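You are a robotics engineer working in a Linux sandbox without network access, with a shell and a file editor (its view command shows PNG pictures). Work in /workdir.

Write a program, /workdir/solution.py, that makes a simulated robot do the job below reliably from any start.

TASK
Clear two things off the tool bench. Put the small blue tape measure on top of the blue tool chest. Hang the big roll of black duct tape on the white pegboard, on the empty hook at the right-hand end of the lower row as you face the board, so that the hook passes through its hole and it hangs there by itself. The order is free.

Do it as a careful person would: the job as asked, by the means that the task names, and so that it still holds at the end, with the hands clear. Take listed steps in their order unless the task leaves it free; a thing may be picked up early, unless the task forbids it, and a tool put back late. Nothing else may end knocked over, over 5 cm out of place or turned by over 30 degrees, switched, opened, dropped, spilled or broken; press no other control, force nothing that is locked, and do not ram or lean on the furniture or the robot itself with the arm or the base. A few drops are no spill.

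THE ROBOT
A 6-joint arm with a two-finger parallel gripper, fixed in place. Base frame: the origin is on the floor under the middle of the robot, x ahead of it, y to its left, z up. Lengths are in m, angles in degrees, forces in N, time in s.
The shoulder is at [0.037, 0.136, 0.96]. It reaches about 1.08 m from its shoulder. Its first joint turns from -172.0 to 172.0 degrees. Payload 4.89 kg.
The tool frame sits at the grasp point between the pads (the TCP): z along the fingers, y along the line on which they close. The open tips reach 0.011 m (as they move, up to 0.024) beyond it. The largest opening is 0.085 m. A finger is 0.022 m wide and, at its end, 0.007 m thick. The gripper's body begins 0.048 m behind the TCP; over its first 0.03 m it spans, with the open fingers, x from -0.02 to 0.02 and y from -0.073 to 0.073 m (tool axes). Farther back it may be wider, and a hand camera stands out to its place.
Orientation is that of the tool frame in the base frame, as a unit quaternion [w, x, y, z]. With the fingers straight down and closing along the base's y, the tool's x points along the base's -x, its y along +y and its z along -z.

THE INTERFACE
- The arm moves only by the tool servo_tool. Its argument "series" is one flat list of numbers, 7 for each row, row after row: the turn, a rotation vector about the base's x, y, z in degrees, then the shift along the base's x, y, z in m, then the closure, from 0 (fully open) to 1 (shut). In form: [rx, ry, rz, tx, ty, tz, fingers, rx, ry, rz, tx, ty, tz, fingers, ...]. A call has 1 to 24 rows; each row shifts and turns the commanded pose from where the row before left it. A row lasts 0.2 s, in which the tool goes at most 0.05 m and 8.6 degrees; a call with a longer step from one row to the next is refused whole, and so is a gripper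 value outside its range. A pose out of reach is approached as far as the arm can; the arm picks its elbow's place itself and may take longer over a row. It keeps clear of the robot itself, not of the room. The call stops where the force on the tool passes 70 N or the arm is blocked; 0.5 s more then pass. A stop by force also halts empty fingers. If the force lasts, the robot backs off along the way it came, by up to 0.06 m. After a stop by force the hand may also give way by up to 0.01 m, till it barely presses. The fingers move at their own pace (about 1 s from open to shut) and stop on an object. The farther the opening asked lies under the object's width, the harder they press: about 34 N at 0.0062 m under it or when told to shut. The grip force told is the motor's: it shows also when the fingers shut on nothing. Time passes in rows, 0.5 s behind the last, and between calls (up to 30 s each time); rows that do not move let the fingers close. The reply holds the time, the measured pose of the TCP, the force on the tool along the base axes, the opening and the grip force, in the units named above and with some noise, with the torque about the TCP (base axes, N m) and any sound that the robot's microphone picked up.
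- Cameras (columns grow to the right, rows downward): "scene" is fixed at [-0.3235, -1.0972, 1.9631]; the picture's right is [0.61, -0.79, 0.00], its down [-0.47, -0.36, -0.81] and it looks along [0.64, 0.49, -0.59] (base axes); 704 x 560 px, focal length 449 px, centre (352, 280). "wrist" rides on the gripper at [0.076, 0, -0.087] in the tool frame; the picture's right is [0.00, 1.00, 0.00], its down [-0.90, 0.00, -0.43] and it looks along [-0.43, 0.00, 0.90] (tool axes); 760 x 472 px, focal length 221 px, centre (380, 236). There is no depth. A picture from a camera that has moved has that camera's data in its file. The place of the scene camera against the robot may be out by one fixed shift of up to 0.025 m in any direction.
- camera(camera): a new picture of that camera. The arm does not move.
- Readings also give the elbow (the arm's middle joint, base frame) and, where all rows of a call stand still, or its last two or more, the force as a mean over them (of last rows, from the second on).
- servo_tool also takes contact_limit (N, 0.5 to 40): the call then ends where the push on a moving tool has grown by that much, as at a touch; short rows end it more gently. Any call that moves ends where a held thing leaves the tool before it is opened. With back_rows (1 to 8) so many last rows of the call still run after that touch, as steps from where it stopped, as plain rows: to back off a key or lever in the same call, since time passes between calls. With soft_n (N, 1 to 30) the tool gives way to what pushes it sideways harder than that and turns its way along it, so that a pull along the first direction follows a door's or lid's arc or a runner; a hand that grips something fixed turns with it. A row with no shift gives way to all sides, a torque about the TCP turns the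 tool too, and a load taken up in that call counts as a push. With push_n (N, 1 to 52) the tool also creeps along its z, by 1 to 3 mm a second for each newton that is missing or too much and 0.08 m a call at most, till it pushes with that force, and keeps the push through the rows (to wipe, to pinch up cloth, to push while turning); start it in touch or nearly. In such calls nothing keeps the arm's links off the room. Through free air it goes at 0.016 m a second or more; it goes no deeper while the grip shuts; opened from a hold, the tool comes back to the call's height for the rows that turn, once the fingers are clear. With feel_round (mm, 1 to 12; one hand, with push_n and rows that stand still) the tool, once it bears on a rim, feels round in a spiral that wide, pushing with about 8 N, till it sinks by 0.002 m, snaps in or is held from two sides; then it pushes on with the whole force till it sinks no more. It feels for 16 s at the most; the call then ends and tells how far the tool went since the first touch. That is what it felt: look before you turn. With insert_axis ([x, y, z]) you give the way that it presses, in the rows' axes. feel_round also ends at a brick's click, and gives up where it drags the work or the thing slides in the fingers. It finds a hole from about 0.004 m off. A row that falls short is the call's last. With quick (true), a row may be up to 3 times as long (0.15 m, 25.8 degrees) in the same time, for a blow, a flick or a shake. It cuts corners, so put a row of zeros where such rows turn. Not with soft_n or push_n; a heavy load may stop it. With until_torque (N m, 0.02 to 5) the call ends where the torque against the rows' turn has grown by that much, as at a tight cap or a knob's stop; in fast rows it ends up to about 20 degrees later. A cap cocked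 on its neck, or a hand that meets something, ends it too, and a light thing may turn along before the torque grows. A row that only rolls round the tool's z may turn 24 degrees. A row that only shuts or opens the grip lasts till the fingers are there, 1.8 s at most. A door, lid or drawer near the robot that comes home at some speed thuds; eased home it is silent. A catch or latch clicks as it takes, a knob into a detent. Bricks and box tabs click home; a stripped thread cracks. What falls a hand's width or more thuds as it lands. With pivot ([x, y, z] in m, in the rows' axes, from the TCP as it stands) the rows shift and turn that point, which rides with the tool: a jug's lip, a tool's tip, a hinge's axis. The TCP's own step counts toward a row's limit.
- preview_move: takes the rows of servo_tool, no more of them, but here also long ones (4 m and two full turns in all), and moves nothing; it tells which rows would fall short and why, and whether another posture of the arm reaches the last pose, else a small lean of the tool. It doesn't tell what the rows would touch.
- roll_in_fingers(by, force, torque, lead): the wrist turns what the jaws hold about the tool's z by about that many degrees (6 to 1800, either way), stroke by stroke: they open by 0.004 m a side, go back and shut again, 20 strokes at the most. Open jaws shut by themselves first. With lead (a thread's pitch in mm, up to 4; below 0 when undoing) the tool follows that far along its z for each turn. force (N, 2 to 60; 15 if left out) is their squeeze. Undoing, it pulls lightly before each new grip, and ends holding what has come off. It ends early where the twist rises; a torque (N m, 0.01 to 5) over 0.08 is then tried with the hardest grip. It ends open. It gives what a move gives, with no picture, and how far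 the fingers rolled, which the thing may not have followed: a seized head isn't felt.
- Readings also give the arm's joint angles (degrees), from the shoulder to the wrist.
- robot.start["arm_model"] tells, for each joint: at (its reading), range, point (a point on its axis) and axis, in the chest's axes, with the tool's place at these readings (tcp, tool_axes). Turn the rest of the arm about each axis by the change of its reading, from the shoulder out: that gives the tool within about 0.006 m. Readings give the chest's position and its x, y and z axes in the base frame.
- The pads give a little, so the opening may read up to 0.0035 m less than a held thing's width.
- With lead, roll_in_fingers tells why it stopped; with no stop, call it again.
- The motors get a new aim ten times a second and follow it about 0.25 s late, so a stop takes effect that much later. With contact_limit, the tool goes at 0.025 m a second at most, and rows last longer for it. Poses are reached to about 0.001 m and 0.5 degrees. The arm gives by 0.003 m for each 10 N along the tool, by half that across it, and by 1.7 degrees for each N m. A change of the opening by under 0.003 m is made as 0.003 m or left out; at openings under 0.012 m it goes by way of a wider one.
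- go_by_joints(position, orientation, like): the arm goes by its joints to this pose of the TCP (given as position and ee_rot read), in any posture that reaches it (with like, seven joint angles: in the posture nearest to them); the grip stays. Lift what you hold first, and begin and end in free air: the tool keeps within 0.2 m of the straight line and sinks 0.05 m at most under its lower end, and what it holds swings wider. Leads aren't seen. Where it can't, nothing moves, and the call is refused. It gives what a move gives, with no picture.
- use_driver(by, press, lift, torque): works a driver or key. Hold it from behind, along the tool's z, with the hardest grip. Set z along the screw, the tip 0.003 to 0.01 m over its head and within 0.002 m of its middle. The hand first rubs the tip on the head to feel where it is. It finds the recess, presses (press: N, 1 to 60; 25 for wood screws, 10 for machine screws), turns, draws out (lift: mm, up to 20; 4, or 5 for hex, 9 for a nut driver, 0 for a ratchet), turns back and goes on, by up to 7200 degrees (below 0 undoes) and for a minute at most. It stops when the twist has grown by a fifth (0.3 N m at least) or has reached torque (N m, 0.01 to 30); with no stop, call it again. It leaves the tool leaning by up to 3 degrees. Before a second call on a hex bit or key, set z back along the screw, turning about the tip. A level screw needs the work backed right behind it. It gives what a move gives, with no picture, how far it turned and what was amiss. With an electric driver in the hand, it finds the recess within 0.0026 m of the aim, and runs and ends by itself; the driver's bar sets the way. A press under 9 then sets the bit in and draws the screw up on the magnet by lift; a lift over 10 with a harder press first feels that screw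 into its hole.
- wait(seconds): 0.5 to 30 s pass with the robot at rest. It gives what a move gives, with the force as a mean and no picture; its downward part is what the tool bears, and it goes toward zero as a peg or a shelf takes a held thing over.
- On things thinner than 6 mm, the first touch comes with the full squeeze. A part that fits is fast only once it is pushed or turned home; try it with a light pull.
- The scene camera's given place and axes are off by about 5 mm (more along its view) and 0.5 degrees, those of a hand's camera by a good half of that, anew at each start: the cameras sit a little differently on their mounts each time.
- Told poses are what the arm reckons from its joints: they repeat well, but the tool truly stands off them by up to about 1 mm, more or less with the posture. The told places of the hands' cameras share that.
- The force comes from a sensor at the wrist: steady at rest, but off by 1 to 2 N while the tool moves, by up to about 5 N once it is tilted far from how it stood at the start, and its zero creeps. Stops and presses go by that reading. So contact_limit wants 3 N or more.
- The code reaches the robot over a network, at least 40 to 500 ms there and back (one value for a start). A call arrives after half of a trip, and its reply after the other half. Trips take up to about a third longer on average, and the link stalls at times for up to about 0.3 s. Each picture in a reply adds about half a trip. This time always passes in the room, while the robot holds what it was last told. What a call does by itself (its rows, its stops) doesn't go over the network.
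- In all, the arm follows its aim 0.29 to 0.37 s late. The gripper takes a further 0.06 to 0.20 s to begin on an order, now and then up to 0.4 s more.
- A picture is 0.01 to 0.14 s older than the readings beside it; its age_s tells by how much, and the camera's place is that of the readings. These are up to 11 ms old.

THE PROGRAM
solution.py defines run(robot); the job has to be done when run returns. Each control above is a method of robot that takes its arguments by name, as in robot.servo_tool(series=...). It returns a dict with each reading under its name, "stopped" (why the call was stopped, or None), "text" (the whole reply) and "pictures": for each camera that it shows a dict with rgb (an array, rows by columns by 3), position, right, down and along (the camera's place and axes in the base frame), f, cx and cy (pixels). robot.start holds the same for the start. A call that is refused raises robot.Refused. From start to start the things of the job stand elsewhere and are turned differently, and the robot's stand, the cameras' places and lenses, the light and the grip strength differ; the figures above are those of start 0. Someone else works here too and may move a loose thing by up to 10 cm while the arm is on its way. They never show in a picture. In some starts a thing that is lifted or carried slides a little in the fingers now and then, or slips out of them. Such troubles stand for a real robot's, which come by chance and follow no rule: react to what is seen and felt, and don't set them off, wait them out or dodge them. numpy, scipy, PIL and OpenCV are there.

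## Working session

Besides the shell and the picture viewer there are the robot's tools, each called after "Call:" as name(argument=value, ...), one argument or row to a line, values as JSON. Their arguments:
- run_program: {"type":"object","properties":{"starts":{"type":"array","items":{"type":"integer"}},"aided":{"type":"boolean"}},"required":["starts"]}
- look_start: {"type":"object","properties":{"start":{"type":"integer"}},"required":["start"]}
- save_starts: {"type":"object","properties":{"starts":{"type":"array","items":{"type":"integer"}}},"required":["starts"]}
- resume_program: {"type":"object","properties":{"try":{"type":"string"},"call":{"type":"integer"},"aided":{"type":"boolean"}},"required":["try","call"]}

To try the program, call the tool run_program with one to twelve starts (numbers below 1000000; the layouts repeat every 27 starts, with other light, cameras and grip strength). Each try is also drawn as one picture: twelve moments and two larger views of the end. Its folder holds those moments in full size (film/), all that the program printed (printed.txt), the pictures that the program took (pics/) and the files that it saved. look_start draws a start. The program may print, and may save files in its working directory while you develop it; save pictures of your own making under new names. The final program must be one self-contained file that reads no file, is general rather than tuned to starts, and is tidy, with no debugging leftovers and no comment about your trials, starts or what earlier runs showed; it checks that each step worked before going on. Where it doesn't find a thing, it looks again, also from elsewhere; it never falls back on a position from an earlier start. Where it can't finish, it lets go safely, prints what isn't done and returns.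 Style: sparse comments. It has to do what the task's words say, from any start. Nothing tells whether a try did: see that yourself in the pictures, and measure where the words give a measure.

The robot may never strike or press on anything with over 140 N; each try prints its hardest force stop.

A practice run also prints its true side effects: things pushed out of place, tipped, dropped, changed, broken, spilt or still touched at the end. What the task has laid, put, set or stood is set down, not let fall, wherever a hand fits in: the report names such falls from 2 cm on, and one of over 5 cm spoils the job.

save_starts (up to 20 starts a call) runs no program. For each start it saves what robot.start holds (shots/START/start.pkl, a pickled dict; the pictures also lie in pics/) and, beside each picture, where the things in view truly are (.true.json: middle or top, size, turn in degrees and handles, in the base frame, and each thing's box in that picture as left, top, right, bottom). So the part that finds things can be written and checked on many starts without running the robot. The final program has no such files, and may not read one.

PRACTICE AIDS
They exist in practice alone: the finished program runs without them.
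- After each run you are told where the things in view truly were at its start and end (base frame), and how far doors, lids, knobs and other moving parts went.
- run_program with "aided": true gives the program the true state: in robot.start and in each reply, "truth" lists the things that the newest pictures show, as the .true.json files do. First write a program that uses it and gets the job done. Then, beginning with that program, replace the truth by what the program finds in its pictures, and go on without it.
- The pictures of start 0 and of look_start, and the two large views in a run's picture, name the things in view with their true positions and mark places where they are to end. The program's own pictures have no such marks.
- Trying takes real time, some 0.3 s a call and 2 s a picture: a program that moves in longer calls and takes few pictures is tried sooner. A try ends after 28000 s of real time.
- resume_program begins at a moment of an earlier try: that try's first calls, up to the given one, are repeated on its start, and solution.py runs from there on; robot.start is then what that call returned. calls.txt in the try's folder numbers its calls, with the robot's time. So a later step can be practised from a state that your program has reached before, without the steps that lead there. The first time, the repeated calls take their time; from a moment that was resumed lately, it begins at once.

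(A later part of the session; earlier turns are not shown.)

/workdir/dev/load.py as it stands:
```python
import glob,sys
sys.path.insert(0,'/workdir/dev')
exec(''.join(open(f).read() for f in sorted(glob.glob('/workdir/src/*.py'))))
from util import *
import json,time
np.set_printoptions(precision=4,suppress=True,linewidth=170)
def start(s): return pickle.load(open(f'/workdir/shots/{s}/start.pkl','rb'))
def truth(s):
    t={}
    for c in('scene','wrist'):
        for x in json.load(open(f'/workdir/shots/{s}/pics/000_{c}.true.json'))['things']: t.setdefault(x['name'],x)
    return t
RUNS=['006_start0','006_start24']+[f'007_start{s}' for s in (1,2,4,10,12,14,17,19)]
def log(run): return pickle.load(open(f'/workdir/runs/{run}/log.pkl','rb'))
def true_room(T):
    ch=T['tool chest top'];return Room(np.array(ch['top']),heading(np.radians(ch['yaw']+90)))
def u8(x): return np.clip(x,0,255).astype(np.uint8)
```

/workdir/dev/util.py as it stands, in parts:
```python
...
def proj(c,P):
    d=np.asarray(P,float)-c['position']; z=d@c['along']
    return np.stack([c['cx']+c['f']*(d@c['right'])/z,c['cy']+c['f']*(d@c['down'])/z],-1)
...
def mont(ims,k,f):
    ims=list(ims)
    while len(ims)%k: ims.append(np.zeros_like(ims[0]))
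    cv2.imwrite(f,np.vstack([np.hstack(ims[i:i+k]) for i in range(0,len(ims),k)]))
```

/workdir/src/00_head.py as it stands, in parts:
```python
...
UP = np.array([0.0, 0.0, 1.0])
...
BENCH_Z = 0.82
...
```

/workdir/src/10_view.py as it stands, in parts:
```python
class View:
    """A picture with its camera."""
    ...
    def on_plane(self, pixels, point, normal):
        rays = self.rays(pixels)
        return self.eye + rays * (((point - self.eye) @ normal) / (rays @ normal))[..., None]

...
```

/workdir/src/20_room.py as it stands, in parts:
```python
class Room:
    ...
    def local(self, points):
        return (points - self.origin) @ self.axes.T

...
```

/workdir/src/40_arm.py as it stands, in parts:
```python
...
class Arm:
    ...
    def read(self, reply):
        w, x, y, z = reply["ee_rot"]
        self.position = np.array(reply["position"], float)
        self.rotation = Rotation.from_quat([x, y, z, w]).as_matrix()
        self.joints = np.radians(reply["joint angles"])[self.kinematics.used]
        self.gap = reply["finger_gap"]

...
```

Call:
run_program(
  starts=[313,315,316,319,320,323,326],
  aided=true,
)

```text
start 313: the program ran to its end; ended at 197 s after 86 calls; force stops 0; side effects: none; picture: runs/023_start313/film.png
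truly, at the start (base frame, m): tape measure middle [0.541, -0.276, 0.853], turned -122.0 degrees; tool chest top top [0.301, -0.81, 1.17], turned -135.0 degrees; duct tape middle [0.318, -0.247, 0.844], turned 45.0 degrees; bottom right pegboard hook top [0.603, -0.7, 1.603], turned -135.0 degrees
truly, at the end (base frame, m): tape measure middle [0.404, -0.631, 1.203], turned 179.0 degrees; tool chest top top [0.301, -0.81, 1.17], turned -135.0 degrees; duct tape middle [0.611, -0.706, 1.567], turned -167.0 degrees; bottom right pegboard hook top [0.603, -0.7, 1.603], turned -135.0 degrees
truly, parts that move: battery charger amps knob turns from 0 (shut) to 270 (open) degrees: 0 at the start, 0 to 0 on the way, 0 at the end; battery charger volts knob turns from 0 (shut) to 270 (open) degrees: 0 at the start, 0 to 0 on the way, 0 at the end; third right seal cabinet drawer slides from 0 (shut) to 125 (open) mm: 0 at the start, 0 to 0 on the way, 0 at the end; second right seal cabinet drawer slides from 0 (shut) to 125 (open) mm: 0 at the start, 0 to 0 on the way, 0 at the end; bottom right seal cabinet drawer slides from 0 (shut) to 125 (open) mm: 0 at the start, 0 to 0 on the way, 0 at the end; top right seal cabinet drawer slides from 0 (shut) to 125 (open) mm: 0 at the start, 0 to 0 on the way, 0 at the end; battery charger power button slides from 0 (shut) to 2 (open) mm: -0 at the start, -0 to -0 on the way, -0 at the end; bottom third seal cabinet drawer slides from 0 (shut) to 125 (open) mm: 0 at the start, 0 to 0 on the way, 0 at the end
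hang_roll: it slipped out of the fingers
Done.

start 315: the program ran to its end; ended at 195 s after 89 calls; force stops 0; side effects: none; picture: runs/023_start315/film.png
truly, at the start (base frame, m): tape measure middle [0.688, -0.023, 0.853], turned -96.0 degrees; tool chest top top [0.336, -0.774, 1.17], turned -135.0 degrees; duct tape middle [0.354, -0.212, 0.844], turned 45.0 degrees; bottom right pegboard hook top [0.638, -0.664, 1.603], turned -135.0 degrees
truly, at the end (base frame, m): tape measure middle [0.401, -0.596, 1.203], turned -157.0 degrees; tool chest top top [0.336, -0.774, 1.17], turned -135.0 degrees; duct tape middle [0.644, -0.671, 1.567], turned 59.0 degrees; bottom right pegboard hook top [0.638, -0.664, 1.603], turned -135.0 degrees
truly, parts that move: battery charger amps knob turns from 0 (shut) to 270 (open) degrees: 0 at the start, 0 to 0 on the way, 0 at the end; battery charger volts knob turns from 0 (shut) to 270 (open) degrees: 0 at the start, 0 to 0 on the way, 0 at the end; third right seal cabinet drawer slides from 0 (shut) to 125 (open) mm: 0 at the start, 0 to 0 on the way, 0 at the end; second right seal cabinet drawer slides from 0 (shut) to 125 (open) mm: 0 at the start, 0 to 0 on the way, 0 at the end; bottom right seal cabinet drawer slides from 0 (shut) to 125 (open) mm: 0 at the start, 0 to 0 on the way, 0 at the end; third third seal cabinet drawer slides from 0 (shut) to 125 (open) mm: 0 at the start, 0 to 0 on the way, 0 at the end; top right seal cabinet drawer slides from 0 (shut) to 125 (open) mm: 0 at the start, 0 to 0 on the way, 0 at the end; second third seal cabinet drawer slides from 0 (shut) to 125 (open) mm: 0 at the start, 0 to 0 on the way, 0 at the end
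place_measure: it slipped out of the fingers
place_measure: the arm fell short of its aim
place_measure: the tape measure was not found
Done.

start 316: the program ran to its end; ended at 295 s after 132 calls; force stops 0; side effects: none; picture: runs/023_start316/film.png
truly, at the start (base frame, m): tape measure middle [0.626, -0.26, 0.853], turned 56.0 degrees; tool chest top top [0.336, -0.774, 1.17], turned -135.0 degrees; duct tape middle [0.354, -0.212, 0.844], turned 45.0 degrees; bottom right pegboard hook top [0.638, -0.664, 1.603], turned -135.0 degrees
truly, at the end (base frame, m): tape measure middle [0.43, -0.583, 1.186], turned 30.0 degrees; tool chest top top [0.336, -0.774, 1.17], turned -135.0 degrees; duct tape middle [0.645, -0.671, 1.567], turned 56.0 degrees; bottom right pegboard hook top [0.638, -0.664, 1.603], turned -135.0 degrees
truly, parts that move: battery charger amps knob turns from 0 (shut) to 270 (open) degrees: 0 at the start, 0 to 0 on the way, 0 at the end; battery charger volts knob turns from 0 (shut) to 270 (open) degrees: 0 at the start, 0 to 0 on the way, 0 at the end; third right seal cabinet drawer slides from 0 (shut) to 125 (open) mm: 0 at the start, 0 to 0 on the way, 0 at the end; second right seal cabinet drawer slides from 0 (shut) to 125 (open) mm: 0 at the start, 0 to 0 on the way, 0 at the end; bottom right seal cabinet drawer slides from 0 (shut) to 125 (open) mm: 0 at the start, 0 to 0 on the way, 0 at the end; top right seal cabinet drawer slides from 0 (shut) to 125 (open) mm: 0 at the start, 0 to 0 on the way, 0 at the end; third third seal cabinet drawer slides from 0 (shut) to 125 (open) mm: 0 at the start, 0 to 0 on the way, 0 at the end; second third seal cabinet drawer slides from 0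 (shut) to 125 (open) mm: 0 at the start, 0 to 0 on the way, 0 at the end
hang_roll: it slipped out of the fingers
place_measure: it slipped out of the fingers
place_measure: it slipped out of the fingers
place_measure: it slipped out of the fingers
Done.

start 319: the program ran to its end; ended at 273 s after 139 calls; force stops 0; side effects: none; picture: runs/023_start319/film.png
truly, at the start (base frame, m): tape measure middle [0.673, -0.106, 0.853], turned 125.0 degrees; tool chest top top [0.301, -0.81, 1.17], turned -135.0 degrees; duct tape middle [0.318, -0.247, 0.844], turned 45.0 degrees; bottom right pegboard hook top [0.603, -0.7, 1.603], turned -135.0 degrees
truly, at the end (base frame, m): tape measure middle [0.395, -0.682, 1.186], turned 75.0 degrees; tool chest top top [0.301, -0.81, 1.17], turned -135.0 degrees; duct tape middle [0.613, -0.708, 1.567], turned -148.0 degrees; bottom right pegboard hook top [0.603, -0.7, 1.603], turned -135.0 degrees
truly, parts that move: battery charger amps knob turns from 0 (shut) to 270 (open) degrees: 0 at the start, 0 to 0 on the way, 0 at the end; battery charger volts knob turns from 0 (shut) to 270 (open) degrees: 0 at the start, 0 to 0 on the way, 0 at the end; third right seal cabinet drawer slides from 0 (shut) to 125 (open) mm: 0 at the start, 0 to 0 on the way, 0 at the end; second right seal cabinet drawer slides from 0 (shut) to 125 (open) mm: 0 at the start, 0 to 0 on the way, 0 at the end; bottom right seal cabinet drawer slides from 0 (shut) to 125 (open) mm: 0 at the start, 0 to 0 on the way, 0 at the end; third third seal cabinet drawer slides from 0 (shut) to 125 (open) mm: 0 at the start, 0 to 0 on the way, 0 at the end; top right seal cabinet drawer slides from 0 (shut) to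 125 (open) mm: 0 at the start, 0 to 0 on the way, 0 at the end; second third seal cabinet drawer slides from 0 (shut) to 125 (open) mm: 0 at the start, 0 to 0 on the way, 0 at the end
hang_roll: it slipped out of the fingers
hang_roll: it slipped out of the fingers
place_measure: it slipped out of the fingers
place_measure: it does not show from close by
place_measure: it slipped out of the fingers
Done.

start 320: the program ran to its end; ended at 194 s after 89 calls; force stops 0; side effects: none; picture: runs/023_start320/film.png
truly, at the start (base frame, m): tape measure middle [0.457, -0.348, 0.853], turned -68.0 degrees; tool chest top top [0.301, -0.81, 1.17], turned -135.0 degrees; duct tape middle [0.318, -0.247, 0.844], turned 45.0 degrees; bottom right pegboard hook top [0.603, -0.7, 1.603], turned -135.0 degrees
truly, at the end (base frame, m): tape measure middle [0.404, -0.62, 1.203], turned -89.0 degrees; tool chest top top [0.301, -0.81, 1.17], turned -135.0 degrees; duct tape middle [0.613, -0.708, 1.567], turned -156.0 degrees; bottom right pegboard hook top [0.603, -0.7, 1.603], turned -135.0 degrees
truly, parts that move: battery charger amps knob turns from 0 (shut) to 270 (open) degrees: 0 at the start, 0 to 0 on the way, 0 at the end; battery charger volts knob turns from 0 (shut) to 270 (open) degrees: 0 at the start, 0 to 0 on the way, 0 at the end; battery charger power button slides from 0 (shut) to 2 (open) mm: -0 at the start, -0 to -0 on the way, -0 at the end; top tool chest drawer slides from 0 (shut) to 215 (open) mm: 0 at the start, 0 to 0 on the way, 0 at the end; second tool chest drawer slides from 0 (shut) to 215 (open) mm: 0 at the start, 0 to 0 on the way, 0 at the end; third tool chest drawer slides from 0 (shut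) to 215 (open) mm: 0 at the start, 0 to 0 on the way, 0 at the end; bottom tool chest drawer slides from 0 (shut) to 215 (open) mm: 0 at the start, 0 to 0 on the way, 0 at the end; top right seal cabinet drawer slides from 0 (shut) to 125 (open) mm: 0 at the start, 0 to 0 on the way, 0 at the end
place_measure: it slipped out of the fingers
place_measure: the tape measure was not found
Done.

start 323: the program ran to its end; ended at 256 s after 130 calls; force stops 0; side effects: none; picture: runs/023_start323/film.png
truly, at the start (base frame, m): tape measure middle [0.405, -0.08, 0.853], turned -143.0 degrees; tool chest top top [0.301, -0.81, 1.17], turned -135.0 degrees; duct tape middle [0.318, -0.247, 0.844], turned 45.0 degrees; bottom right pegboard hook top [0.603, -0.7, 1.603], turned -135.0 degrees
truly, at the end (base frame, m): tape measure middle [0.397, -0.631, 1.186], turned -164.0 degrees; tool chest top top [0.301, -0.81, 1.17], turned -135.0 degrees; duct tape middle [0.611, -0.706, 1.567], turned -150.0 degrees; bottom right pegboard hook top [0.603, -0.7, 1.603], turned -135.0 degrees
truly, parts that move: battery charger amps knob turns from 0 (shut) to 270 (open) degrees: 0 at the start, 0 to 0 on the way, 0 at the end; battery charger volts knob turns from 0 (shut) to 270 (open) degrees: 0 at the start, 0 to 0 on the way, 0 at the end; battery charger power button slides from 0 (shut) to 2 (open) mm: -0 at the start, -0 to -0 on the way, -0 at the end; top tool chest drawer slides from 0 (shut) to 215 (open) mm: 0 at the start, 0 to 0 on the way, 0 at the end
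place_measure: it slipped out of the fingers
place_measure: it slipped out of the fingers
place_measure: it slipped out of the fingers
place_measure: it slipped out of the fingers
Done.

start 326: the program ran to its end; ended at 247 s after 148 calls; force stops 0; side effects: none; picture: runs/023_start326/film.png
truly, at the start (base frame, m): tape measure middle [0.33, -0.115, 0.853], turned 36.0 degrees; tool chest top top [0.265, -0.845, 1.17], turned -135.0 degrees; duct tape middle [0.283, -0.283, 0.844], turned 45.0 degrees; bottom right pegboard hook top [0.568, -0.735, 1.603], turned -135.0 degrees
truly, at the end (base frame, m): tape measure middle [0.363, -0.661, 1.203], turned 39.0 degrees; tool chest top top [0.265, -0.845, 1.17], turned -135.0 degrees; duct tape middle [0.575, -0.743, 1.567], turned -144.0 degrees; bottom right pegboard hook top [0.568, -0.735, 1.603], turned -135.0 degrees
truly, parts that move: battery charger amps knob turns from 0 (shut) to 270 (open) degrees: 0 at the start, 0 to 0 on the way, 0 at the end; battery charger volts knob turns from 0 (shut) to 270 (open) degrees: 0 at the start, 0 to 0 on the way, 0 at the end; top tool chest drawer slides from 0 (shut) to 215 (open) mm: 0 at the start, 0 to 0 on the way, 0 at the end; second tool chest drawer slides from 0 (shut) to 215 (open) mm: 0 at the start, 0 to 0 on the way, 0 at the end; third tool chest drawer slides from 0 (shut) to 215 (open) mm: 0 at the start, 0 to 0 on the way, 0 at the end; bottom tool chest drawer slides from 0 (shut) to 215 (open) mm: 0 at the start, 0 to 0 on the way, 0 at the end
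place_measure: it slipped out of the fingers
place_measure: it does not stay in one place
Done.
```

```bash
cd /workdir && for s in 313 315 316 319 320 323 326; do echo "== $s"; grep -E "close_on|left the tool|pick/move|pick/travel/move|^[0-9.]+ [a-z_/]*(place_measure|hang_roll)/travel" runs/023_start$s/trace.txt | grep -B1 -E "close_on|left the tool" | grep -E "close_on|left the tool" | cut -c1-210; done
```

```text
== 313
67.2 hang_roll/pick/close_on/shut/send [0.3549, -0.2131, 0.854] F [-0.2, -0.3, 1.4] gap 0.0212 [-57, -4, 0, 141, 138, 90, -12]  
69.8 hang_roll/pick/move/send [0.3546, -0.213, 0.9437] F [0.0, -0.7, 0.5] gap 0.0 [-57, -15, 0, 133, 119, 90, -12] stopped in row 8: the held thing left the tool; the commanded pose is  thud
101.5 hang_roll/pick/close_on/shut/send [0.3506, -0.2098, 0.8533] F [-2.4, 4.0, 12.3] gap 0.0212 [-58, -4, 0, 142, 138, 90, -13]  
165.5 place_measure/pick/close_on/shut/send [0.5429, -0.2768, 0.8539] F [0.9, -1.0, 0.7] gap 0.0331 [-52, 21, 0, 110, 124, 72, 67]  
== 315
59.1 hang_roll/pick/close_on/shut/send [0.3831, -0.1789, 0.8539] F [0.6, 0.1, 0.7] gap 0.0208 [-50, -3, 0, 140, 138, 90, -5]  
119.1 place_measure/pick/close_on/shut/send [0.6845, -0.0204, 0.8536] F [-1.4, 2.0, 1.3] gap 0.0335 [-22, 28, 0, 100, 123, 71, 74]  
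131.8 place_measure/travel/move/send [0.4308, -0.587, 1.264] F [-0.2, 2.9, 1.5] gap 0.0 [-76, 31, 0, 32, 60, 70, 80] stopped in row 16: the held thing left the tool; the commanded pose is 
== 316
59.9 hang_roll/pick/close_on/shut/send [0.383, -0.177, 0.8534] F [0.5, 0.4, 3.0] gap 0.0208 [-50, -3, 0, 140, 137, 90, -5]  
66.5 hang_roll/pick/travel/move/send [0.4412, -0.2061, 1.1998] F [0.5, -0.8, 0.1] gap 0.0 [-46, -10, 0, 91, 81, 90, -1] stopped in row 11: the held thing left the tool; the commanded pose is thud
92.7 hang_roll/pick/close_on/shut/send [0.4308, -0.1933, 0.8546] F [1.5, -0.4, 1.3] gap 0.0196 [-46, 4, 0, 133, 137, 90, -1]  
156.8 place_measure/pick/close_on/shut/send [0.6263, -0.2618, 0.8542] F [2.2, -0.5, 0.0] gap 0.0344 [-30, 31, 0, 96, 124, 110, -82]  
159.2 place_measure/pick/move/send [0.6264, -0.2615, 0.9378] F [1.4, -0.3, -0.8] gap 0.0 [-30, 25, 0, 91, 114, 110, -82] stopped in row 7: the held thing left the tool; the commanded pose is  
191.3 place_measure/pick/close_on/shut/send [0.6279, -0.259, 0.8534] F [0.7, -0.2, 0.4] gap 0.0344 [-29, 31, 0, 96, 124, 110, -82]  
196.9 place_measure/pick/travel/move/send [0.5616, -0.242, 1.0758] F [1.6, -0.6, -1.1] gap 0.0 [-31, 10, 0, 90, 98, 110, -84] stopped in row 7: the held thing left the tool; the commanded pose is  thud
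228.0 place_measure/pick/close_on/shut/send [0.6285, -0.204, 0.8531] F [0.3, 0.8, 0.9] gap 0.0344 [-40, 27, 0, 102, 120, 72, 66]  
230.9 place_measure/pick/move/send [0.6281, -0.2042, 0.9428] F [0.1, 0.1, -0.2] gap 0.0 [-40, 20, 0, 96, 108, 72, 66] stopped in row 8: the held thing left the tool; the commanded pose is  
261.6 place_measure/pick/close_on/shut/send [0.5807, -0.1469, 0.8412] F [-0.5, 0.4, 0.6] gap 0.0672 [-39, 20, 0, 115, 128, 71, 70]  
== 319
51.2 hang_roll/pick/close_on/shut/send [0.3512, -0.2175, 0.8543] F [-0.1, -1.1, 0.9] gap 0.0212 [-58, -4, 0, 141, 137, 90, -14]  
55.3 hang_roll/pick/travel/move/send [0.3663, -0.2263, 1.0107] F [0.3, -0.7, -0.9] gap 0.0 [-57, -16, 0, 123, 107, 90, -12] stopped in row 4: the held thing left the tool; the commanded pose is  thud
79.7 hang_roll/pick/close_on/shut/send [0.3488, -0.2225, 0.8535] F [0.3, -1.0, 0.4] gap 0.0212 [-59, -4, 0, 141, 137, 90, -15]  
85.5 hang_roll/pick/travel/move/send [0.4181, -0.2591, 1.2462] F [0.8, -0.8, -0.8] gap 0.0 [-54, -8, 0, 82, 74, 90, -9] stopped in row 13: the held thing left the tool; the commanded pose is thud
108.5 hang_roll/pick/close_on/shut/send [0.4095, -0.2566, 0.853] F [0.7, 0.0, 0.8] gap 0.0209 [-54, 6, 0, 131, 137, 90, -9]  
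162.2 place_measure/pick/close_on/shut/send [0.6703, -0.1061, 0.8537] F [1.0, 0.0, 0.6] gap 0.0337 [-26, 34, 0, 87, 104, 81, 26]  
164.4 place_measure/pick/move/send [0.6706, -0.1064, 0.9445] F [0.9, 0.2, 0.7] gap 0.0 [-26, 28, 0, 81, 92, 81, 26] stopped in row 8: the held thing left the tool; the commanded pose is  
208.1 place_measure/pick/close_on/shut/send [0.701, -0.1519, 0.8407] F [1.6, -2.0, -0.8] gap 0.0671 [-20, 32, 0, 104, 150, 104, -138]  
210.5 place_measure/pick/move/send [0.7006, -0.1518, 0.9312] F [0.8, -1.6, -0.9] gap 0.0544 [-20, 24, 0, 100, 138, 104, -138] stopped in row 8: the held thing left the tool; the commanded pose is  thud
243.5 place_measure/pick/close_on/shut/send [0.7011, -0.1502, 0.841] F [0.9, -2.1, 0.9] gap 0.0671 [-20, 32, 0, 103, 149, 104, -136]  
== 320
65.0 hang_roll/pick/close_on/shut/send [0.3509, -0.2178, 0.8544] F [0.0, 0.5, 2.8] gap 0.0211 [-58, -4, 0, 141, 137, 90, -13]  
130.2 place_measure/pick/close_on/shut/send [0.4488, -0.3377, 0.8539] F [1.5, 0.3, 0.2] gap 0.032 [-54, 14, 0, 131, 165, 95, 14]  
143.0 place_measure/travel/move/send [0.3954, -0.6736, 1.265] F [1.7, -0.1, 0.3] gap 0.0 [-72, 28, 0, 44, 91, 96, 16] stopped in row 17: the held thing left the tool; the commanded pose is 
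== 323
52.9 hang_roll/pick/close_on/shut/send [0.3517, -0.2195, 0.8531] F [0.1, -0.3, 0.4] gap 0.0209 [-58, -3, 0, 141, 137, 90, -14]  
106.3 place_measure/pick/close_on/shut/send [0.4068, -0.0835, 0.8536] F [1.0, -0.1, 1.5] gap 0.0331 [-24, 3, 0, 134, 127, 107, -60]  
108.6 place_measure/pick/move/send [0.4065, -0.0838, 0.9441] F [0.5, -0.2, 0.9] gap 0.0 [-24, -7, 0, 126, 110, 107, -60] stopped in row 8: the held thing left the tool; the commanded pose is  
136.7 place_measure/pick/close_on/shut/send [0.4329, -0.1228, 0.8398] F [1.0, 0.0, 1.6] gap 0.0672 [-26, 8, 0, 134, 140, 110, -84]  
142.6 place_measure/pick/travel/move/send [0.4246, -0.2402, 1.2224] F [1.0, -0.1, 1.0] gap 0.0305 [-40, -9, 0, 90, 84, 110, -100] stopped in row 13: the held thing left the tool; the commanded pose is thud
169.8 place_measure/pick/close_on/shut/send [0.44, -0.2339, 0.8411] F [-0.6, 0.1, -1.3] gap 0.0672 [-60, 10, 0, 129, 130, 72, 64]  
172.5 place_measure/pick/move/send [0.4393, -0.234, 0.9311] F [-0.3, 0.7, -1.4] gap 0.0569 [-60, 0, 0, 123, 114, 72, 64] stopped in row 8: the held thing left the tool; the commanded pose is  thud
198.3 place_measure/pick/close_on/shut/send [0.4389, -0.2324, 0.8405] F [-1.0, 0.0, -0.5] gap 0.0672 [-60, 10, 0, 129, 130, 72, 64]  
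200.4 place_measure/pick/move/send [0.4389, -0.2323, 0.9189] F [-0.3, 0.2, -1.3] gap 0.0187 [-59, 1, 0, 124, 116, 72, 64] stopped in row 7: the held thing left the tool; the commanded pose is  
226.8 place_measure/pick/close_on/shut/send [0.4379, -0.2323, 0.8404] F [-0.1, 0.4, -1.0] gap 0.0672 [-60, 10, 0, 129, 130, 72, 62]  
== 326
69.0 hang_roll/pick/close_on/shut/send [0.3156, -0.2519, 0.8543] F [-0.1, -0.3, 0.3] gap 0.0212 [-66, -4, 0, 142, 137, 90, -21]  
129.4 place_measure/pick/close_on/shut/send [0.3314, -0.115, 0.8542] F [-0.6, 0.5, 0.4] gap 0.0332 [-34, -6, 0, 143, 129, 108, -66]  
131.6 place_measure/pick/move/send [0.3311, -0.1152, 0.9439] F [-0.8, 0.4, 0.0] gap 0.0 [-34, -18, 0, 135, 110, 108, -66] stopped in row 8: the held thing left the tool; the commanded pose is  
217.9 place_measure/pick/close_on/shut/send [0.3393, -0.1188, 0.8534] F [-0.3, 1.2, 0.4] gap 0.034 [-34, -5, 0, 143, 132, 109, -72]  
```

```bash
cd /workdir && grep -n "" runs/023_start326/trace.txt | sed -n 44,110p | cut -c1-200
```

```text
44:  shot 15 place_measure/pick/look [([0.575, -0.743, 1.567], -144.0, 87), ([0.33, -0.115, 0.853], 36.0, 1)]
45:129.4 place_measure/pick/close_on/shut/send [0.3314, -0.115, 0.8542] F [-0.6, 0.5, 0.4] gap 0.0332 [-34, -6, 0, 143, 129, 108, -66]  
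46:131.6 place_measure/pick/move/send [0.3311, -0.1152, 0.9439] F [-0.8, 0.4, 0.0] gap 0.0 [-34, -18, 0, 135, 110, 108, -66] stopped in row 8: the held thing left the tool; the commanded pose is  
47:134.2 let_go/release/open/send [0.3312, -0.1152, 0.944] F [-1.2, 0.6, -0.2] gap 0.0852 [-34, -17, 0, 135, 110, 108, -66]  
48:136.8 let_go/release/move/send [0.3506, -0.1022, 1.0092] F [-0.3, 0.7, 0.3] gap 0.0852 [-31, -19, 0, 125, 97, 108, -62]  
49:137.8 place_measure/pick/open/send [0.3506, -0.1023, 1.0092] F [0.0, 0.7, 0.3] gap 0.0852 [-31, -19, 0, 125, 97, 108, -62]  
50:141.3 place_measure/pick/search/travel/move/send [0.3938, -0.2926, 1.2802] F [0.5, 0.3, 0.0] gap 0.0852 [-59, -6, 0, 75, 69, 90, -14]  
51:  shot 16 place_measure/pick/search/look [([0.575, -0.743, 1.567], -144.0, 87), ([0.338, -0.119, 0.853], 37.0, 1)]
52:157.4 place_measure/pick/travel/move/send [0.2534, -0.1489, 0.9344] F [-0.2, -0.2, 0.5] gap 0.0852 [-73, -24, 0, 137, 93, 88, 5]  
53:  shot 17 place_measure/pick/look [([0.575, -0.743, 1.567], -144.0, 87), ([0.338, -0.119, 0.853], 37.0, 1)]
54:  preview place_measure/pick/travel/route/allowed would fall short: row 21, 22, 23, 24 (row 21: the arm would meet the robot's body; short by 0.007 m and 0.0 degrees; no clear posture reaches the l
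55:  preview place_measure/pick/travel/route/allowed would fall short: row 8, 22, 23, 24 (row 8: the arm would meet the robot's body; short by 0.016 m and 0.0 degrees; no clear posture reaches the las
56:  preview place_measure/pick/travel/route/allowed would fall short: row 22, 23, 24 (row 22: the arm would meet the robot's body; short by 0.007 m and 0.0 degrees; no clear posture reaches the last 
57:  preview place_measure/pick/travel/route/allowed would fall short: row 22, 23, 24 (row 22: the arm would meet the robot's body; short by 0.007 m and 0.0 degrees; no clear posture reaches the last 
58:  preview place_measure/pick/travel/route/allowed would fall short: row 8, 9, 10, 11, 12, 23, 24 (row 8: the arm would meet the robot's body; short by 0.008 m and 0.0 degrees; no clear posture reac
59:  preview place_measure/pick/travel/route/allowed would fall short: row 12, 23, 24 (row 12: the arm would meet the robot's body; short by 0.024 m and 4.0 degrees; no clear posture reaches the last 
60:  preview place_measure/pick/travel/route/allowed would fall short: row 23, 24 (row 23: the arm would meet the robot's body; short by 0.015 m and 0.0 degrees; no clear posture reaches the last pose
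61:  preview place_measure/pick/travel/route/allowed would fall short: row 12, 19, 20 (row 12: the arm would meet the robot's body; short by 0.024 m and 4.0 degrees; no clear posture reaches the last 
62:162.0 place_measure/pick/travel/move/send [0.2321, -0.129, 0.9272] F [-0.8, -1.1, 1.0] gap 0.0852 [-76, -21, 0, 137, 86, 90, 1]  
63:  shot 18 place_measure/pick/look [([0.575, -0.743, 1.567], -144.0, 87), ([0.338, -0.119, 0.853], 37.0, 1)]
64:  preview place_measure/pick/travel/route/allowed would fall short: row 18, 19, 20, 21, 22, 23, 24 (row 18: the arm would meet the robot's body; short by 0.007 m and 0.0 degrees; no clear posture r
65:  preview place_measure/pick/travel/route/allowed would fall short: row 8, 18, 19, 20, 21, 22, 23, 24 (row 8: the arm would meet the robot's body; short by 0.041 m and 1.0 degrees; no clear posture
66:  preview place_measure/pick/travel/route/allowed would fall short: row 20, 21, 22, 23, 24 (row 20: the arm would meet the robot's body; short by 0.009 m and 0.0 degrees; no clear posture reaches t
67:  preview place_measure/pick/travel/route/allowed would fall short: row 20, 21, 22, 23, 24 (row 20: the arm would meet the robot's body; short by 0.009 m and 0.0 degrees; no clear posture reaches t
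68:  preview place_measure/pick/travel/route/allowed would fall short: row 7, 8, 9, 10, 11, 12, 13, 21, 22, 23, 24 (row 7: the arm would meet the robot's body; short by 0.004 m and 2.0 degrees; no cle
69:  preview place_measure/pick/travel/route/allowed would fall short: row 11, 12, 13, 21, 22, 23, 24 (row 11: the arm would meet the robot's body; short by 0.015 m and 2.0 degrees; no clear posture r
70:  preview place_measure/pick/travel/route/allowed would fall short: row 21, 22, 23, 24 (row 21: the arm would meet the robot's body; short by 0.01 m and 0.0 degrees; no clear posture reaches the la
71:  preview place_measure/pick/travel/route/allowed would fall short: row 12, 13, 18, 19, 20 (row 12: the arm would meet the robot's body; short by 0.056 m and 9.0 degrees; no clear posture reaches t
72:  preview place_measure/pick/travel/route/allowed would fall short: row 22, 23, 24 (row 22: the arm would meet the robot's body; short by 0.007 m and 0.0 degrees; no clear posture reaches the last 
73:  preview place_measure/pick/travel/route/allowed would fall short: row 8, 22, 23, 24 (row 8: the arm would meet the robot's body; short by 0.035 m and 1.0 degrees; no clear posture reaches the las
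74:  preview place_measure/pick/travel/route/allowed would fall short: row 23, 24 (row 23: the arm would meet the robot's body; short by 0.011 m and 0.0 degrees; no clear posture reaches the last pose
75:  preview place_measure/pick/travel/route/allowed would fall short: row 23, 24 (row 23: the arm would meet the robot's body; short by 0.012 m and 0.0 degrees; no clear posture reaches the last pose
76:  preview place_measure/pick/travel/route/allowed would fall short: row 8, 9, 10, 11, 12, 13, 23, 24 (row 8: the arm would meet the robot's body; short by 0.006 m and 2.0 degrees; no clear posture 
77:  preview place_measure/pick/travel/route/allowed would fall short: row 12, 13, 23, 24 (row 12: the arm would meet the robot's body; short by 0.037 m and 7.0 degrees; no clear posture reaches the l
78:  preview place_measure/pick/travel/route/allowed would fall short: row 23, 24 (row 23: the arm would meet the robot's body; short by 0.007 m and 0.0 degrees; no clear posture reaches the last pose
79:  preview place_measure/pick/travel/route/allowed would fall short: row 12, 20 (row 12: the arm would meet the robot's body; short by 0.037 m and 7.0 degrees; no clear posture reaches the last pose
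80:170.2 place_measure/pick/travel/move/send [0.2368, -0.0799, 0.933] F [-1.1, 0.7, 0.4] gap 0.0852 [-45, -34, 0, 143, 97, 106, -50]  
81:  shot 19 place_measure/pick/look [([0.575, -0.743, 1.567], -144.0, 87), ([0.338, -0.119, 0.853], 37.0, 1)]
82:174.4 place_measure/pick/travel/move/send [0.2645, -0.0853, 0.9332] F [-0.7, 0.6, -0.2] gap 0.0852 [-37, -31, 0, 144, 106, 109, -72]  
83:  shot 20 place_measure/pick/look [([0.575, -0.743, 1.567], -144.0, 87), ([0.338, -0.119, 0.853], 37.0, 1)]
84:  preview place_measure/pick/travel/route/allowed would fall short: row 19, 20, 21, 22, 23, 24 (row 19: the arm would meet the robot's body; short by 0.009 m and 0.0 degrees; no clear posture reach
85:  preview place_measure/pick/travel/route/allowed would fall short: row 8, 21, 22, 23, 24 (row 8: the arm would meet the robot's body; short by 0.022 m and 7.0 degrees; no clear posture reaches the
86:  preview place_measure/pick/travel/route/allowed would fall short: row 21, 22, 23, 24 (row 21: the arm would meet the robot's body; short by 0.012 m and 0.0 degrees; no clear posture reaches the l
87:  preview place_measure/pick/travel/route/allowed would fall short: row 21, 22, 23, 24 (row 21: the arm would meet the robot's body; short by 0.012 m and 0.0 degrees; no clear posture reaches the l
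88:  preview place_measure/pick/travel/route/allowed would fall short: row 12, 13, 22, 23, 24 (row 12: the arm would meet the robot's body; short by 0.008 m and 16.0 degrees; no clear posture reaches 
89:  preview place_measure/pick/travel/route/allowed would fall short: row 12, 13, 22, 23, 24 (row 12: the arm would meet the robot's body; short by 0.045 m and 7.0 degrees; no clear posture reaches t
90:  preview place_measure/pick/travel/route/allowed would fall short: row 22, 23, 24 (row 22: the arm would meet the robot's body; short by 0.016 m and 0.0 degrees; no clear posture reaches the last 
91:  preview place_measure/pick/travel/route/allowed would fall short: row 12, 19, 20 (row 12: the arm would meet the robot's body; short by 0.045 m and 7.0 degrees; no clear posture reaches the last 
92:  preview place_measure/pick/travel/route/allowed would fall short: row 23, 24 (row 23: the arm would meet the robot's body; short by 0.004 m and 0.0 degrees; no clear posture reaches the last pose
93:  preview place_measure/pick/travel/route/allowed would fall short: row 8, 24 (row 8: the arm would meet the robot's body; short by 0.015 m and 5.0 degrees; no clear posture reaches the last pose f
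94:  preview place_measure/pick/travel/route/allowed would fall short: row 24 (row 24: the arm would meet the robot's body; short by 0.012 m and 0.0 degrees; no clear posture reaches the last pose fro
95:  preview place_measure/pick/travel/route/allowed would fall short: row 24 (row 24: the arm would meet the robot's body; short by 0.011 m and 0.0 degrees; no clear posture reaches the last pose fro
96:  preview place_measure/pick/travel/route/allowed would fall short: row 12, 24 (row 12: the arm would meet the robot's body; short by 0.006 m and 10.0 degrees; no clear posture reaches the last pos
97:  preview place_measure/pick/travel/route/allowed would fall short: row 12, 24 (row 12: the arm would meet the robot's body; short by 0.024 m and 4.0 degrees; no clear posture reaches the last pose
98:  preview place_measure/pick/travel/route/allowed would fall short: row 24 (row 24: the arm would meet the robot's body; short by 0.012 m and 0.0 degrees; no clear posture reaches the last pose fro
99:  preview place_measure/pick/travel/route/allowed would fall short: row 12, 20 (row 12: the arm would meet the robot's body; short by 0.024 m and 4.0 degrees; no clear posture reaches the last pose
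100:181.3 place_measure/pick/travel/move/send [0.2401, -0.0802, 0.9332] F [-0.2, 0.3, 0.6] gap 0.0852 [-44, -33, 0, 143, 98, 106, -52]  
101:  shot 21 place_measure/pick/look [([0.575, -0.743, 1.567], -144.0, 87), ([0.338, -0.119, 0.853], 37.0, 1)]
102:185.5 place_measure/pick/travel/move/send [0.2654, -0.0882, 0.9336] F [-1.1, 0.7, -0.3] gap 0.0852 [-37, -32, 0, 144, 107, 109, -73]  
103:  shot 22 place_measure/pick/look [([0.575, -0.743, 1.567], -144.0, 87), ([0.338, -0.119, 0.853], 37.0, 1)]
104:188.0 place_measure/pick/open/send [0.2655, -0.0881, 0.9336] F [-1.0, 0.3, 0.2] gap 0.0852 [-37, -32, 0, 144, 107, 109, -73]  
105:191.7 place_measure/pick/search/travel/move/send [0.394, -0.2926, 1.2803] F [-0.1, 0.2, -0.7] gap 0.0852 [-59, -6, 0, 75, 69, 90, -14]  
106:  shot 23 place_measure/pick/search/look [([0.575, -0.743, 1.567], -144.0, 87), ([0.338, -0.119, 0.853], 37.0, 1)]
107:206.8 place_measure/pick/travel/move/send [0.3598, -0.1021, 0.9334] F [-0.4, 0.6, 0.6] gap 0.0852 [-29, -13, 0, 133, 113, 108, -66]  
108:  shot 24 place_measure/pick/look [([0.575, -0.743, 1.567], -144.0, 87), ([0.338, -0.119, 0.853], 37.0, 1)]
109:209.4 place_measure/pick/move/send [0.3588, -0.1025, 0.9239] F [-0.6, 0.9, 0.5] gap 0.0852 [-29, -12, 0, 135, 115, 109, -68]  
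110:213.9 place_measure/pick/feel/move/send [0.3394, -0.1189, 0.8533] F [-0.3, 0.5, 0.5] gap 0.0852 [-34, -5, 0, 143, 132, 109, -72]  
```

```bash
cd /workdir && cat > dev/t23.py <<'EOF'
from load import *
run=sys.argv[1]; L=log(run); ims=[]
for n in map(int,sys.argv[2:]):
    who,p,T,pos,R,gap=L[n]
    im=u8(255*(np.asarray(p['rgb'])[...,::-1]/255.)**0.75).copy()
    c={k:np.array(v) if k!='rgb' else v for k,v in p.items() if k in('position','right','down','along','f','cx','cy')}
    if 'tape measure' in T:
        uv=proj(c,T['tape measure']['centre']); cv2.circle(im,tuple(map(int,uv)),30,(0,255,255),1)
    cv2.putText(im,f'{n} {who[-28:]}',(5,20),0,.6,(0,0,255),2); ims.append(im)
mont(ims,2,'/workdir/viz/f2.png')
EOF
cd dev && python3 t23.py 023_start326 16 17 19 20; grep -n "shot" ../runs/023_start319/trace.txt | sed -n 18,32p | cut -c1-170
```

```text
58:  shot 17 hang_roll/roll_in_hand/look [([0.61, -0.706, 1.568], -138.0, 90), ([0.673, -0.106, 0.853], 125.0, 1)]
62:  shot 18 hang_roll/roll_hangs/look [([0.613, -0.708, 1.567], -148.0, 87), ([0.673, -0.106, 0.853], 125.0, 1)]
65:  shot 19 place_measure/pick/search/look [([0.613, -0.708, 1.567], -148.0, 87), ([0.673, -0.106, 0.853], 125.0, 1)]
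67:  shot 20 place_measure/pick/look [([0.613, -0.708, 1.567], -148.0, 87), ([0.673, -0.106, 0.853], 125.0, 1)]
70:  shot 21 place_measure/pick/look [([0.613, -0.708, 1.567], -148.0, 87), ([0.673, -0.106, 0.853], 125.0, 1)]
77:  shot 22 place_measure/pick/search/look [([0.613, -0.708, 1.567], -148.0, 87), ([0.707, -0.074, 0.836], 118.0, 90)]
79:  shot 23 place_measure/pick/look [([0.613, -0.708, 1.567], -148.0, 87), ([0.7, -0.154, 0.836], 118.0, 90)]
82:  shot 24 place_measure/pick/search/look [([0.613, -0.708, 1.567], -148.0, 87), ([0.7, -0.154, 0.836], 118.0, 90)]
84:  shot 25 place_measure/pick/look [([0.613, -0.708, 1.567], -148.0, 87), ([0.7, -0.154, 0.836], 118.0, 90)]
87:  shot 26 place_measure/pick/look [([0.613, -0.708, 1.567], -148.0, 87), ([0.7, -0.154, 0.836], 118.0, 90)]
94:  shot 27 place_measure/pick/search/look [([0.613, -0.708, 1.567], -148.0, 87), ([0.701, -0.152, 0.836], 116.0, 90)]
96:  shot 28 place_measure/pick/look [([0.613, -0.708, 1.567], -148.0, 87), ([0.701, -0.152, 0.836], 116.0, 90)]
99:  shot 29 place_measure/pick/look [([0.613, -0.708, 1.567], -148.0, 87), ([0.701, -0.152, 0.836], 116.0, 90)]
109:  shot 30 place_measure/measure_is_on_chest/look [([0.613, -0.708, 1.567], -148.0, 87), ([0.395, -0.682, 1.186], 75.0, 90)]
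```

View /workdir/viz/f2.png

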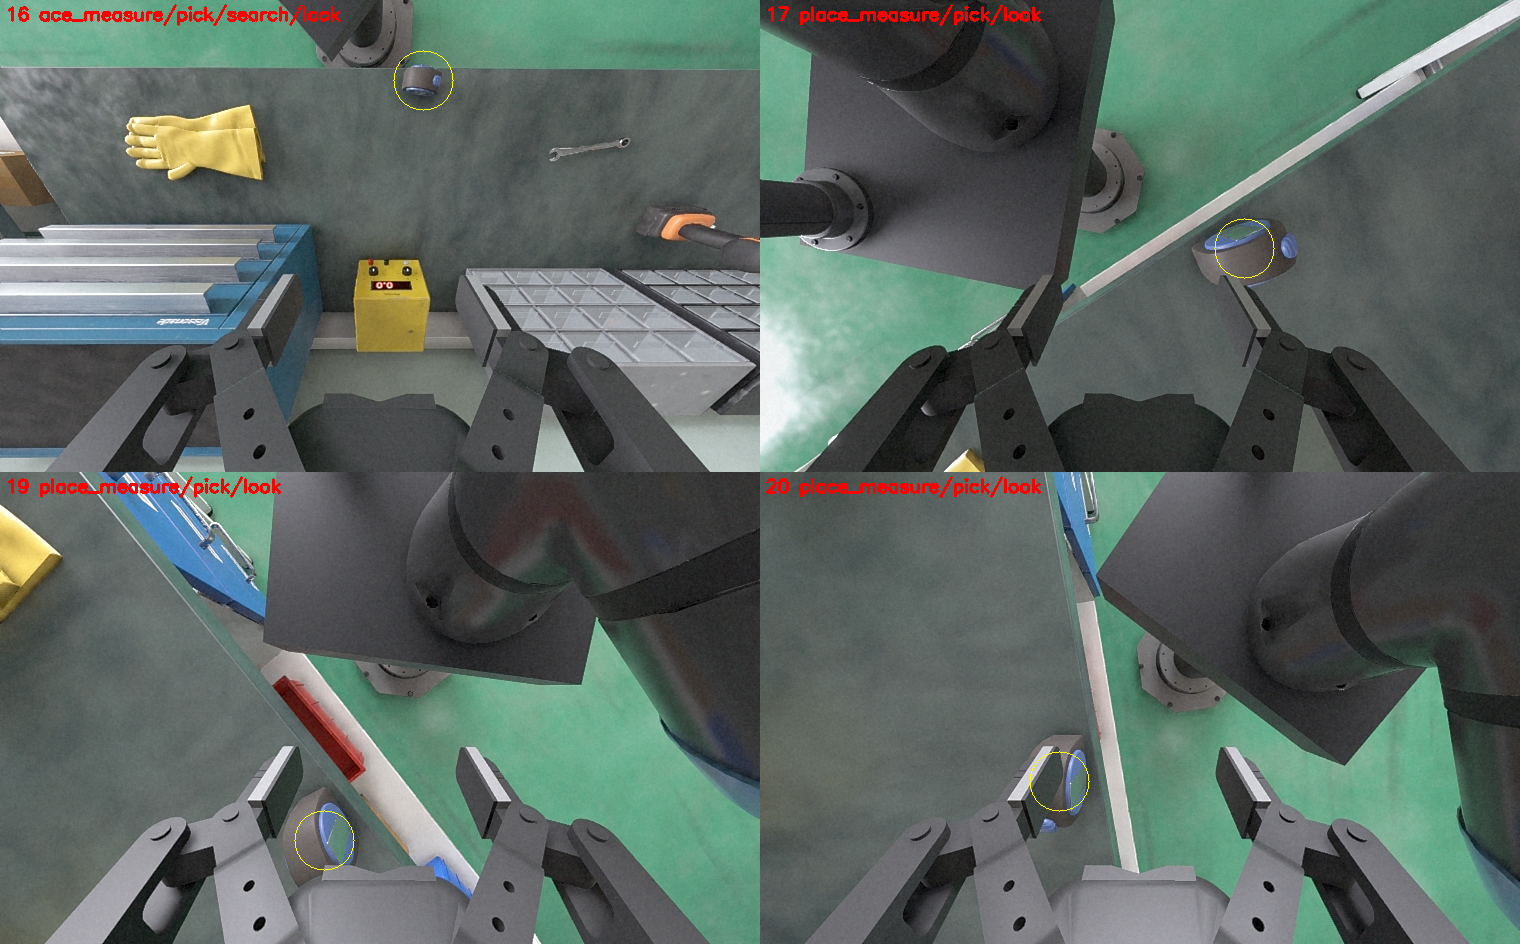

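```bash
cd /workdir/dev && cat > t24.py <<'EOF'
from load import *
import re
for run in ['023_start313','023_start315','023_start320','023_start323','023_start326']:
    L=log(run)
    T={}
    for l in L: T.update(l[2])
    room=true_room(T)
    who,p,T0,pos,R,gap=[l for l in L if l[0].endswith('search/look') or 'search' in l[0]][0]
    v=View(p,True); g=np.asarray(p['rgb'],float)
    green=g[...,1]-g[...,0]
    out=[]
    for col in (60,150,250,520,620,700):
        pr=cv2.blur(green[:,col-8:col+8].mean(1)[:,None],(1,3))[:170,0]
        row=np.argmax(pr[:-4]-pr[4:])+2
        out.append(room.local(v.on_plane(np.array([col,row],float),UP*BENCH_Z,UP))[0])
    print(run,np.round(out,3),'measure',room.local(np.array(L[0][2].get('tape measure',T['tape measure'])['centre'])))
EOF
python3 t24.py; python3 - <<'EOF'
import sys; sys.path.insert(0,'/workdir/dev')
from load import *
for s in range(27):
    T=truth(s)
    try:
        room=true_room(T); print(s, room.local(np.array(T['tape measure']['centre']))[:2], room.local(np.array(T['duct tape']['centre']))[:2], {k[:7]:room.local(np.array(T[k]['centre']))[:2].round(2).tolist() for k in T if k in('spanner','rubber gloves')})
    except KeyError as e: print(s,'no',e)
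EOF
```

```text
023_start313 [-0.482 -0.483 -0.485 -0.486 -0.486 -0.488] measure [-0.2079  0.5473  0.853 ]
023_start315 [-0.494 -0.494 -0.494 -0.495 -0.495 -0.496] measure [-0.2821  0.7799  0.853 ]
023_start320 [-0.492 -0.493 -0.492 -0.491 -0.49  -0.491] measure [-0.2164  0.437   0.853 ]
023_start323 [-0.485 -0.485 -0.486 -0.488 -0.489 -0.49 ] measure [-0.4426  0.5897  0.853 ]
023_start326 [-0.492 -0.492 -0.491 -0.489 -0.488 -0.489] measure [-0.4702  0.5621  0.853 ]
0 [-0.3401  0.623 ] [-0.3861  0.4101] {}
1 [-0.2015  0.6838] [-0.3847  0.4101] {}
2 [-0.4702  0.5621] [-0.3847  0.4101] {}
3 [-0.2793  0.6102] [-0.3847  0.4101] {}
4 [-0.368  0.797] [-0.385  0.41 ] {}
5 [-0.2404  0.5035] [-0.3861  0.4101] {}
6 [-0.1768  0.6703] [-0.3847  0.4101] {}
7 [-0.215  0.628] [-0.385  0.41 ] {}
8 [-0.3048  0.6512] [-0.3861  0.4101] {}
9 [-0.2892  0.7036] [-0.3861  0.4101] {}
10 [-0.4518  0.5452] [-0.3861  0.4101] {}
11 [-0.2164  0.6449] [-0.3847  0.4101] {}
12 [-0.222  0.392] [-0.385  0.41 ] {}
13 [-0.4624  0.741 ] [-0.3861  0.4101] {}
14 [-0.4271  0.5289] [-0.3861  0.4101] {}
15 [-0.4094  0.606 ] [-0.3861  0.4101] {}
16 [-0.2079  0.5473] [-0.3861  0.4101] {}
17 [-0.367  0.722] [-0.3861  0.4101] {'rubber ': [-0.34, 0.06]}
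18 [-0.2821  0.7799] [-0.3847  0.4101] {}
19 [-0.1584  0.5685] [-0.3847  0.4101] {}
20 [-0.2093  0.4865] [-0.3861  0.4101] {}
21 [-0.215   0.5119] [-0.3861  0.4101] {}
22 [-0.2348  0.7608] [-0.3861  0.4101] {}
23 [-0.2164  0.437 ] [-0.3861  0.4101] {}
24 [-0.3521  0.6972] [-0.3847  0.4101] {}
25 [-0.4419  0.7347] [-0.3847  0.4101] {}
26 [-0.4426  0.5897] [-0.3861  0.4101] {}
```

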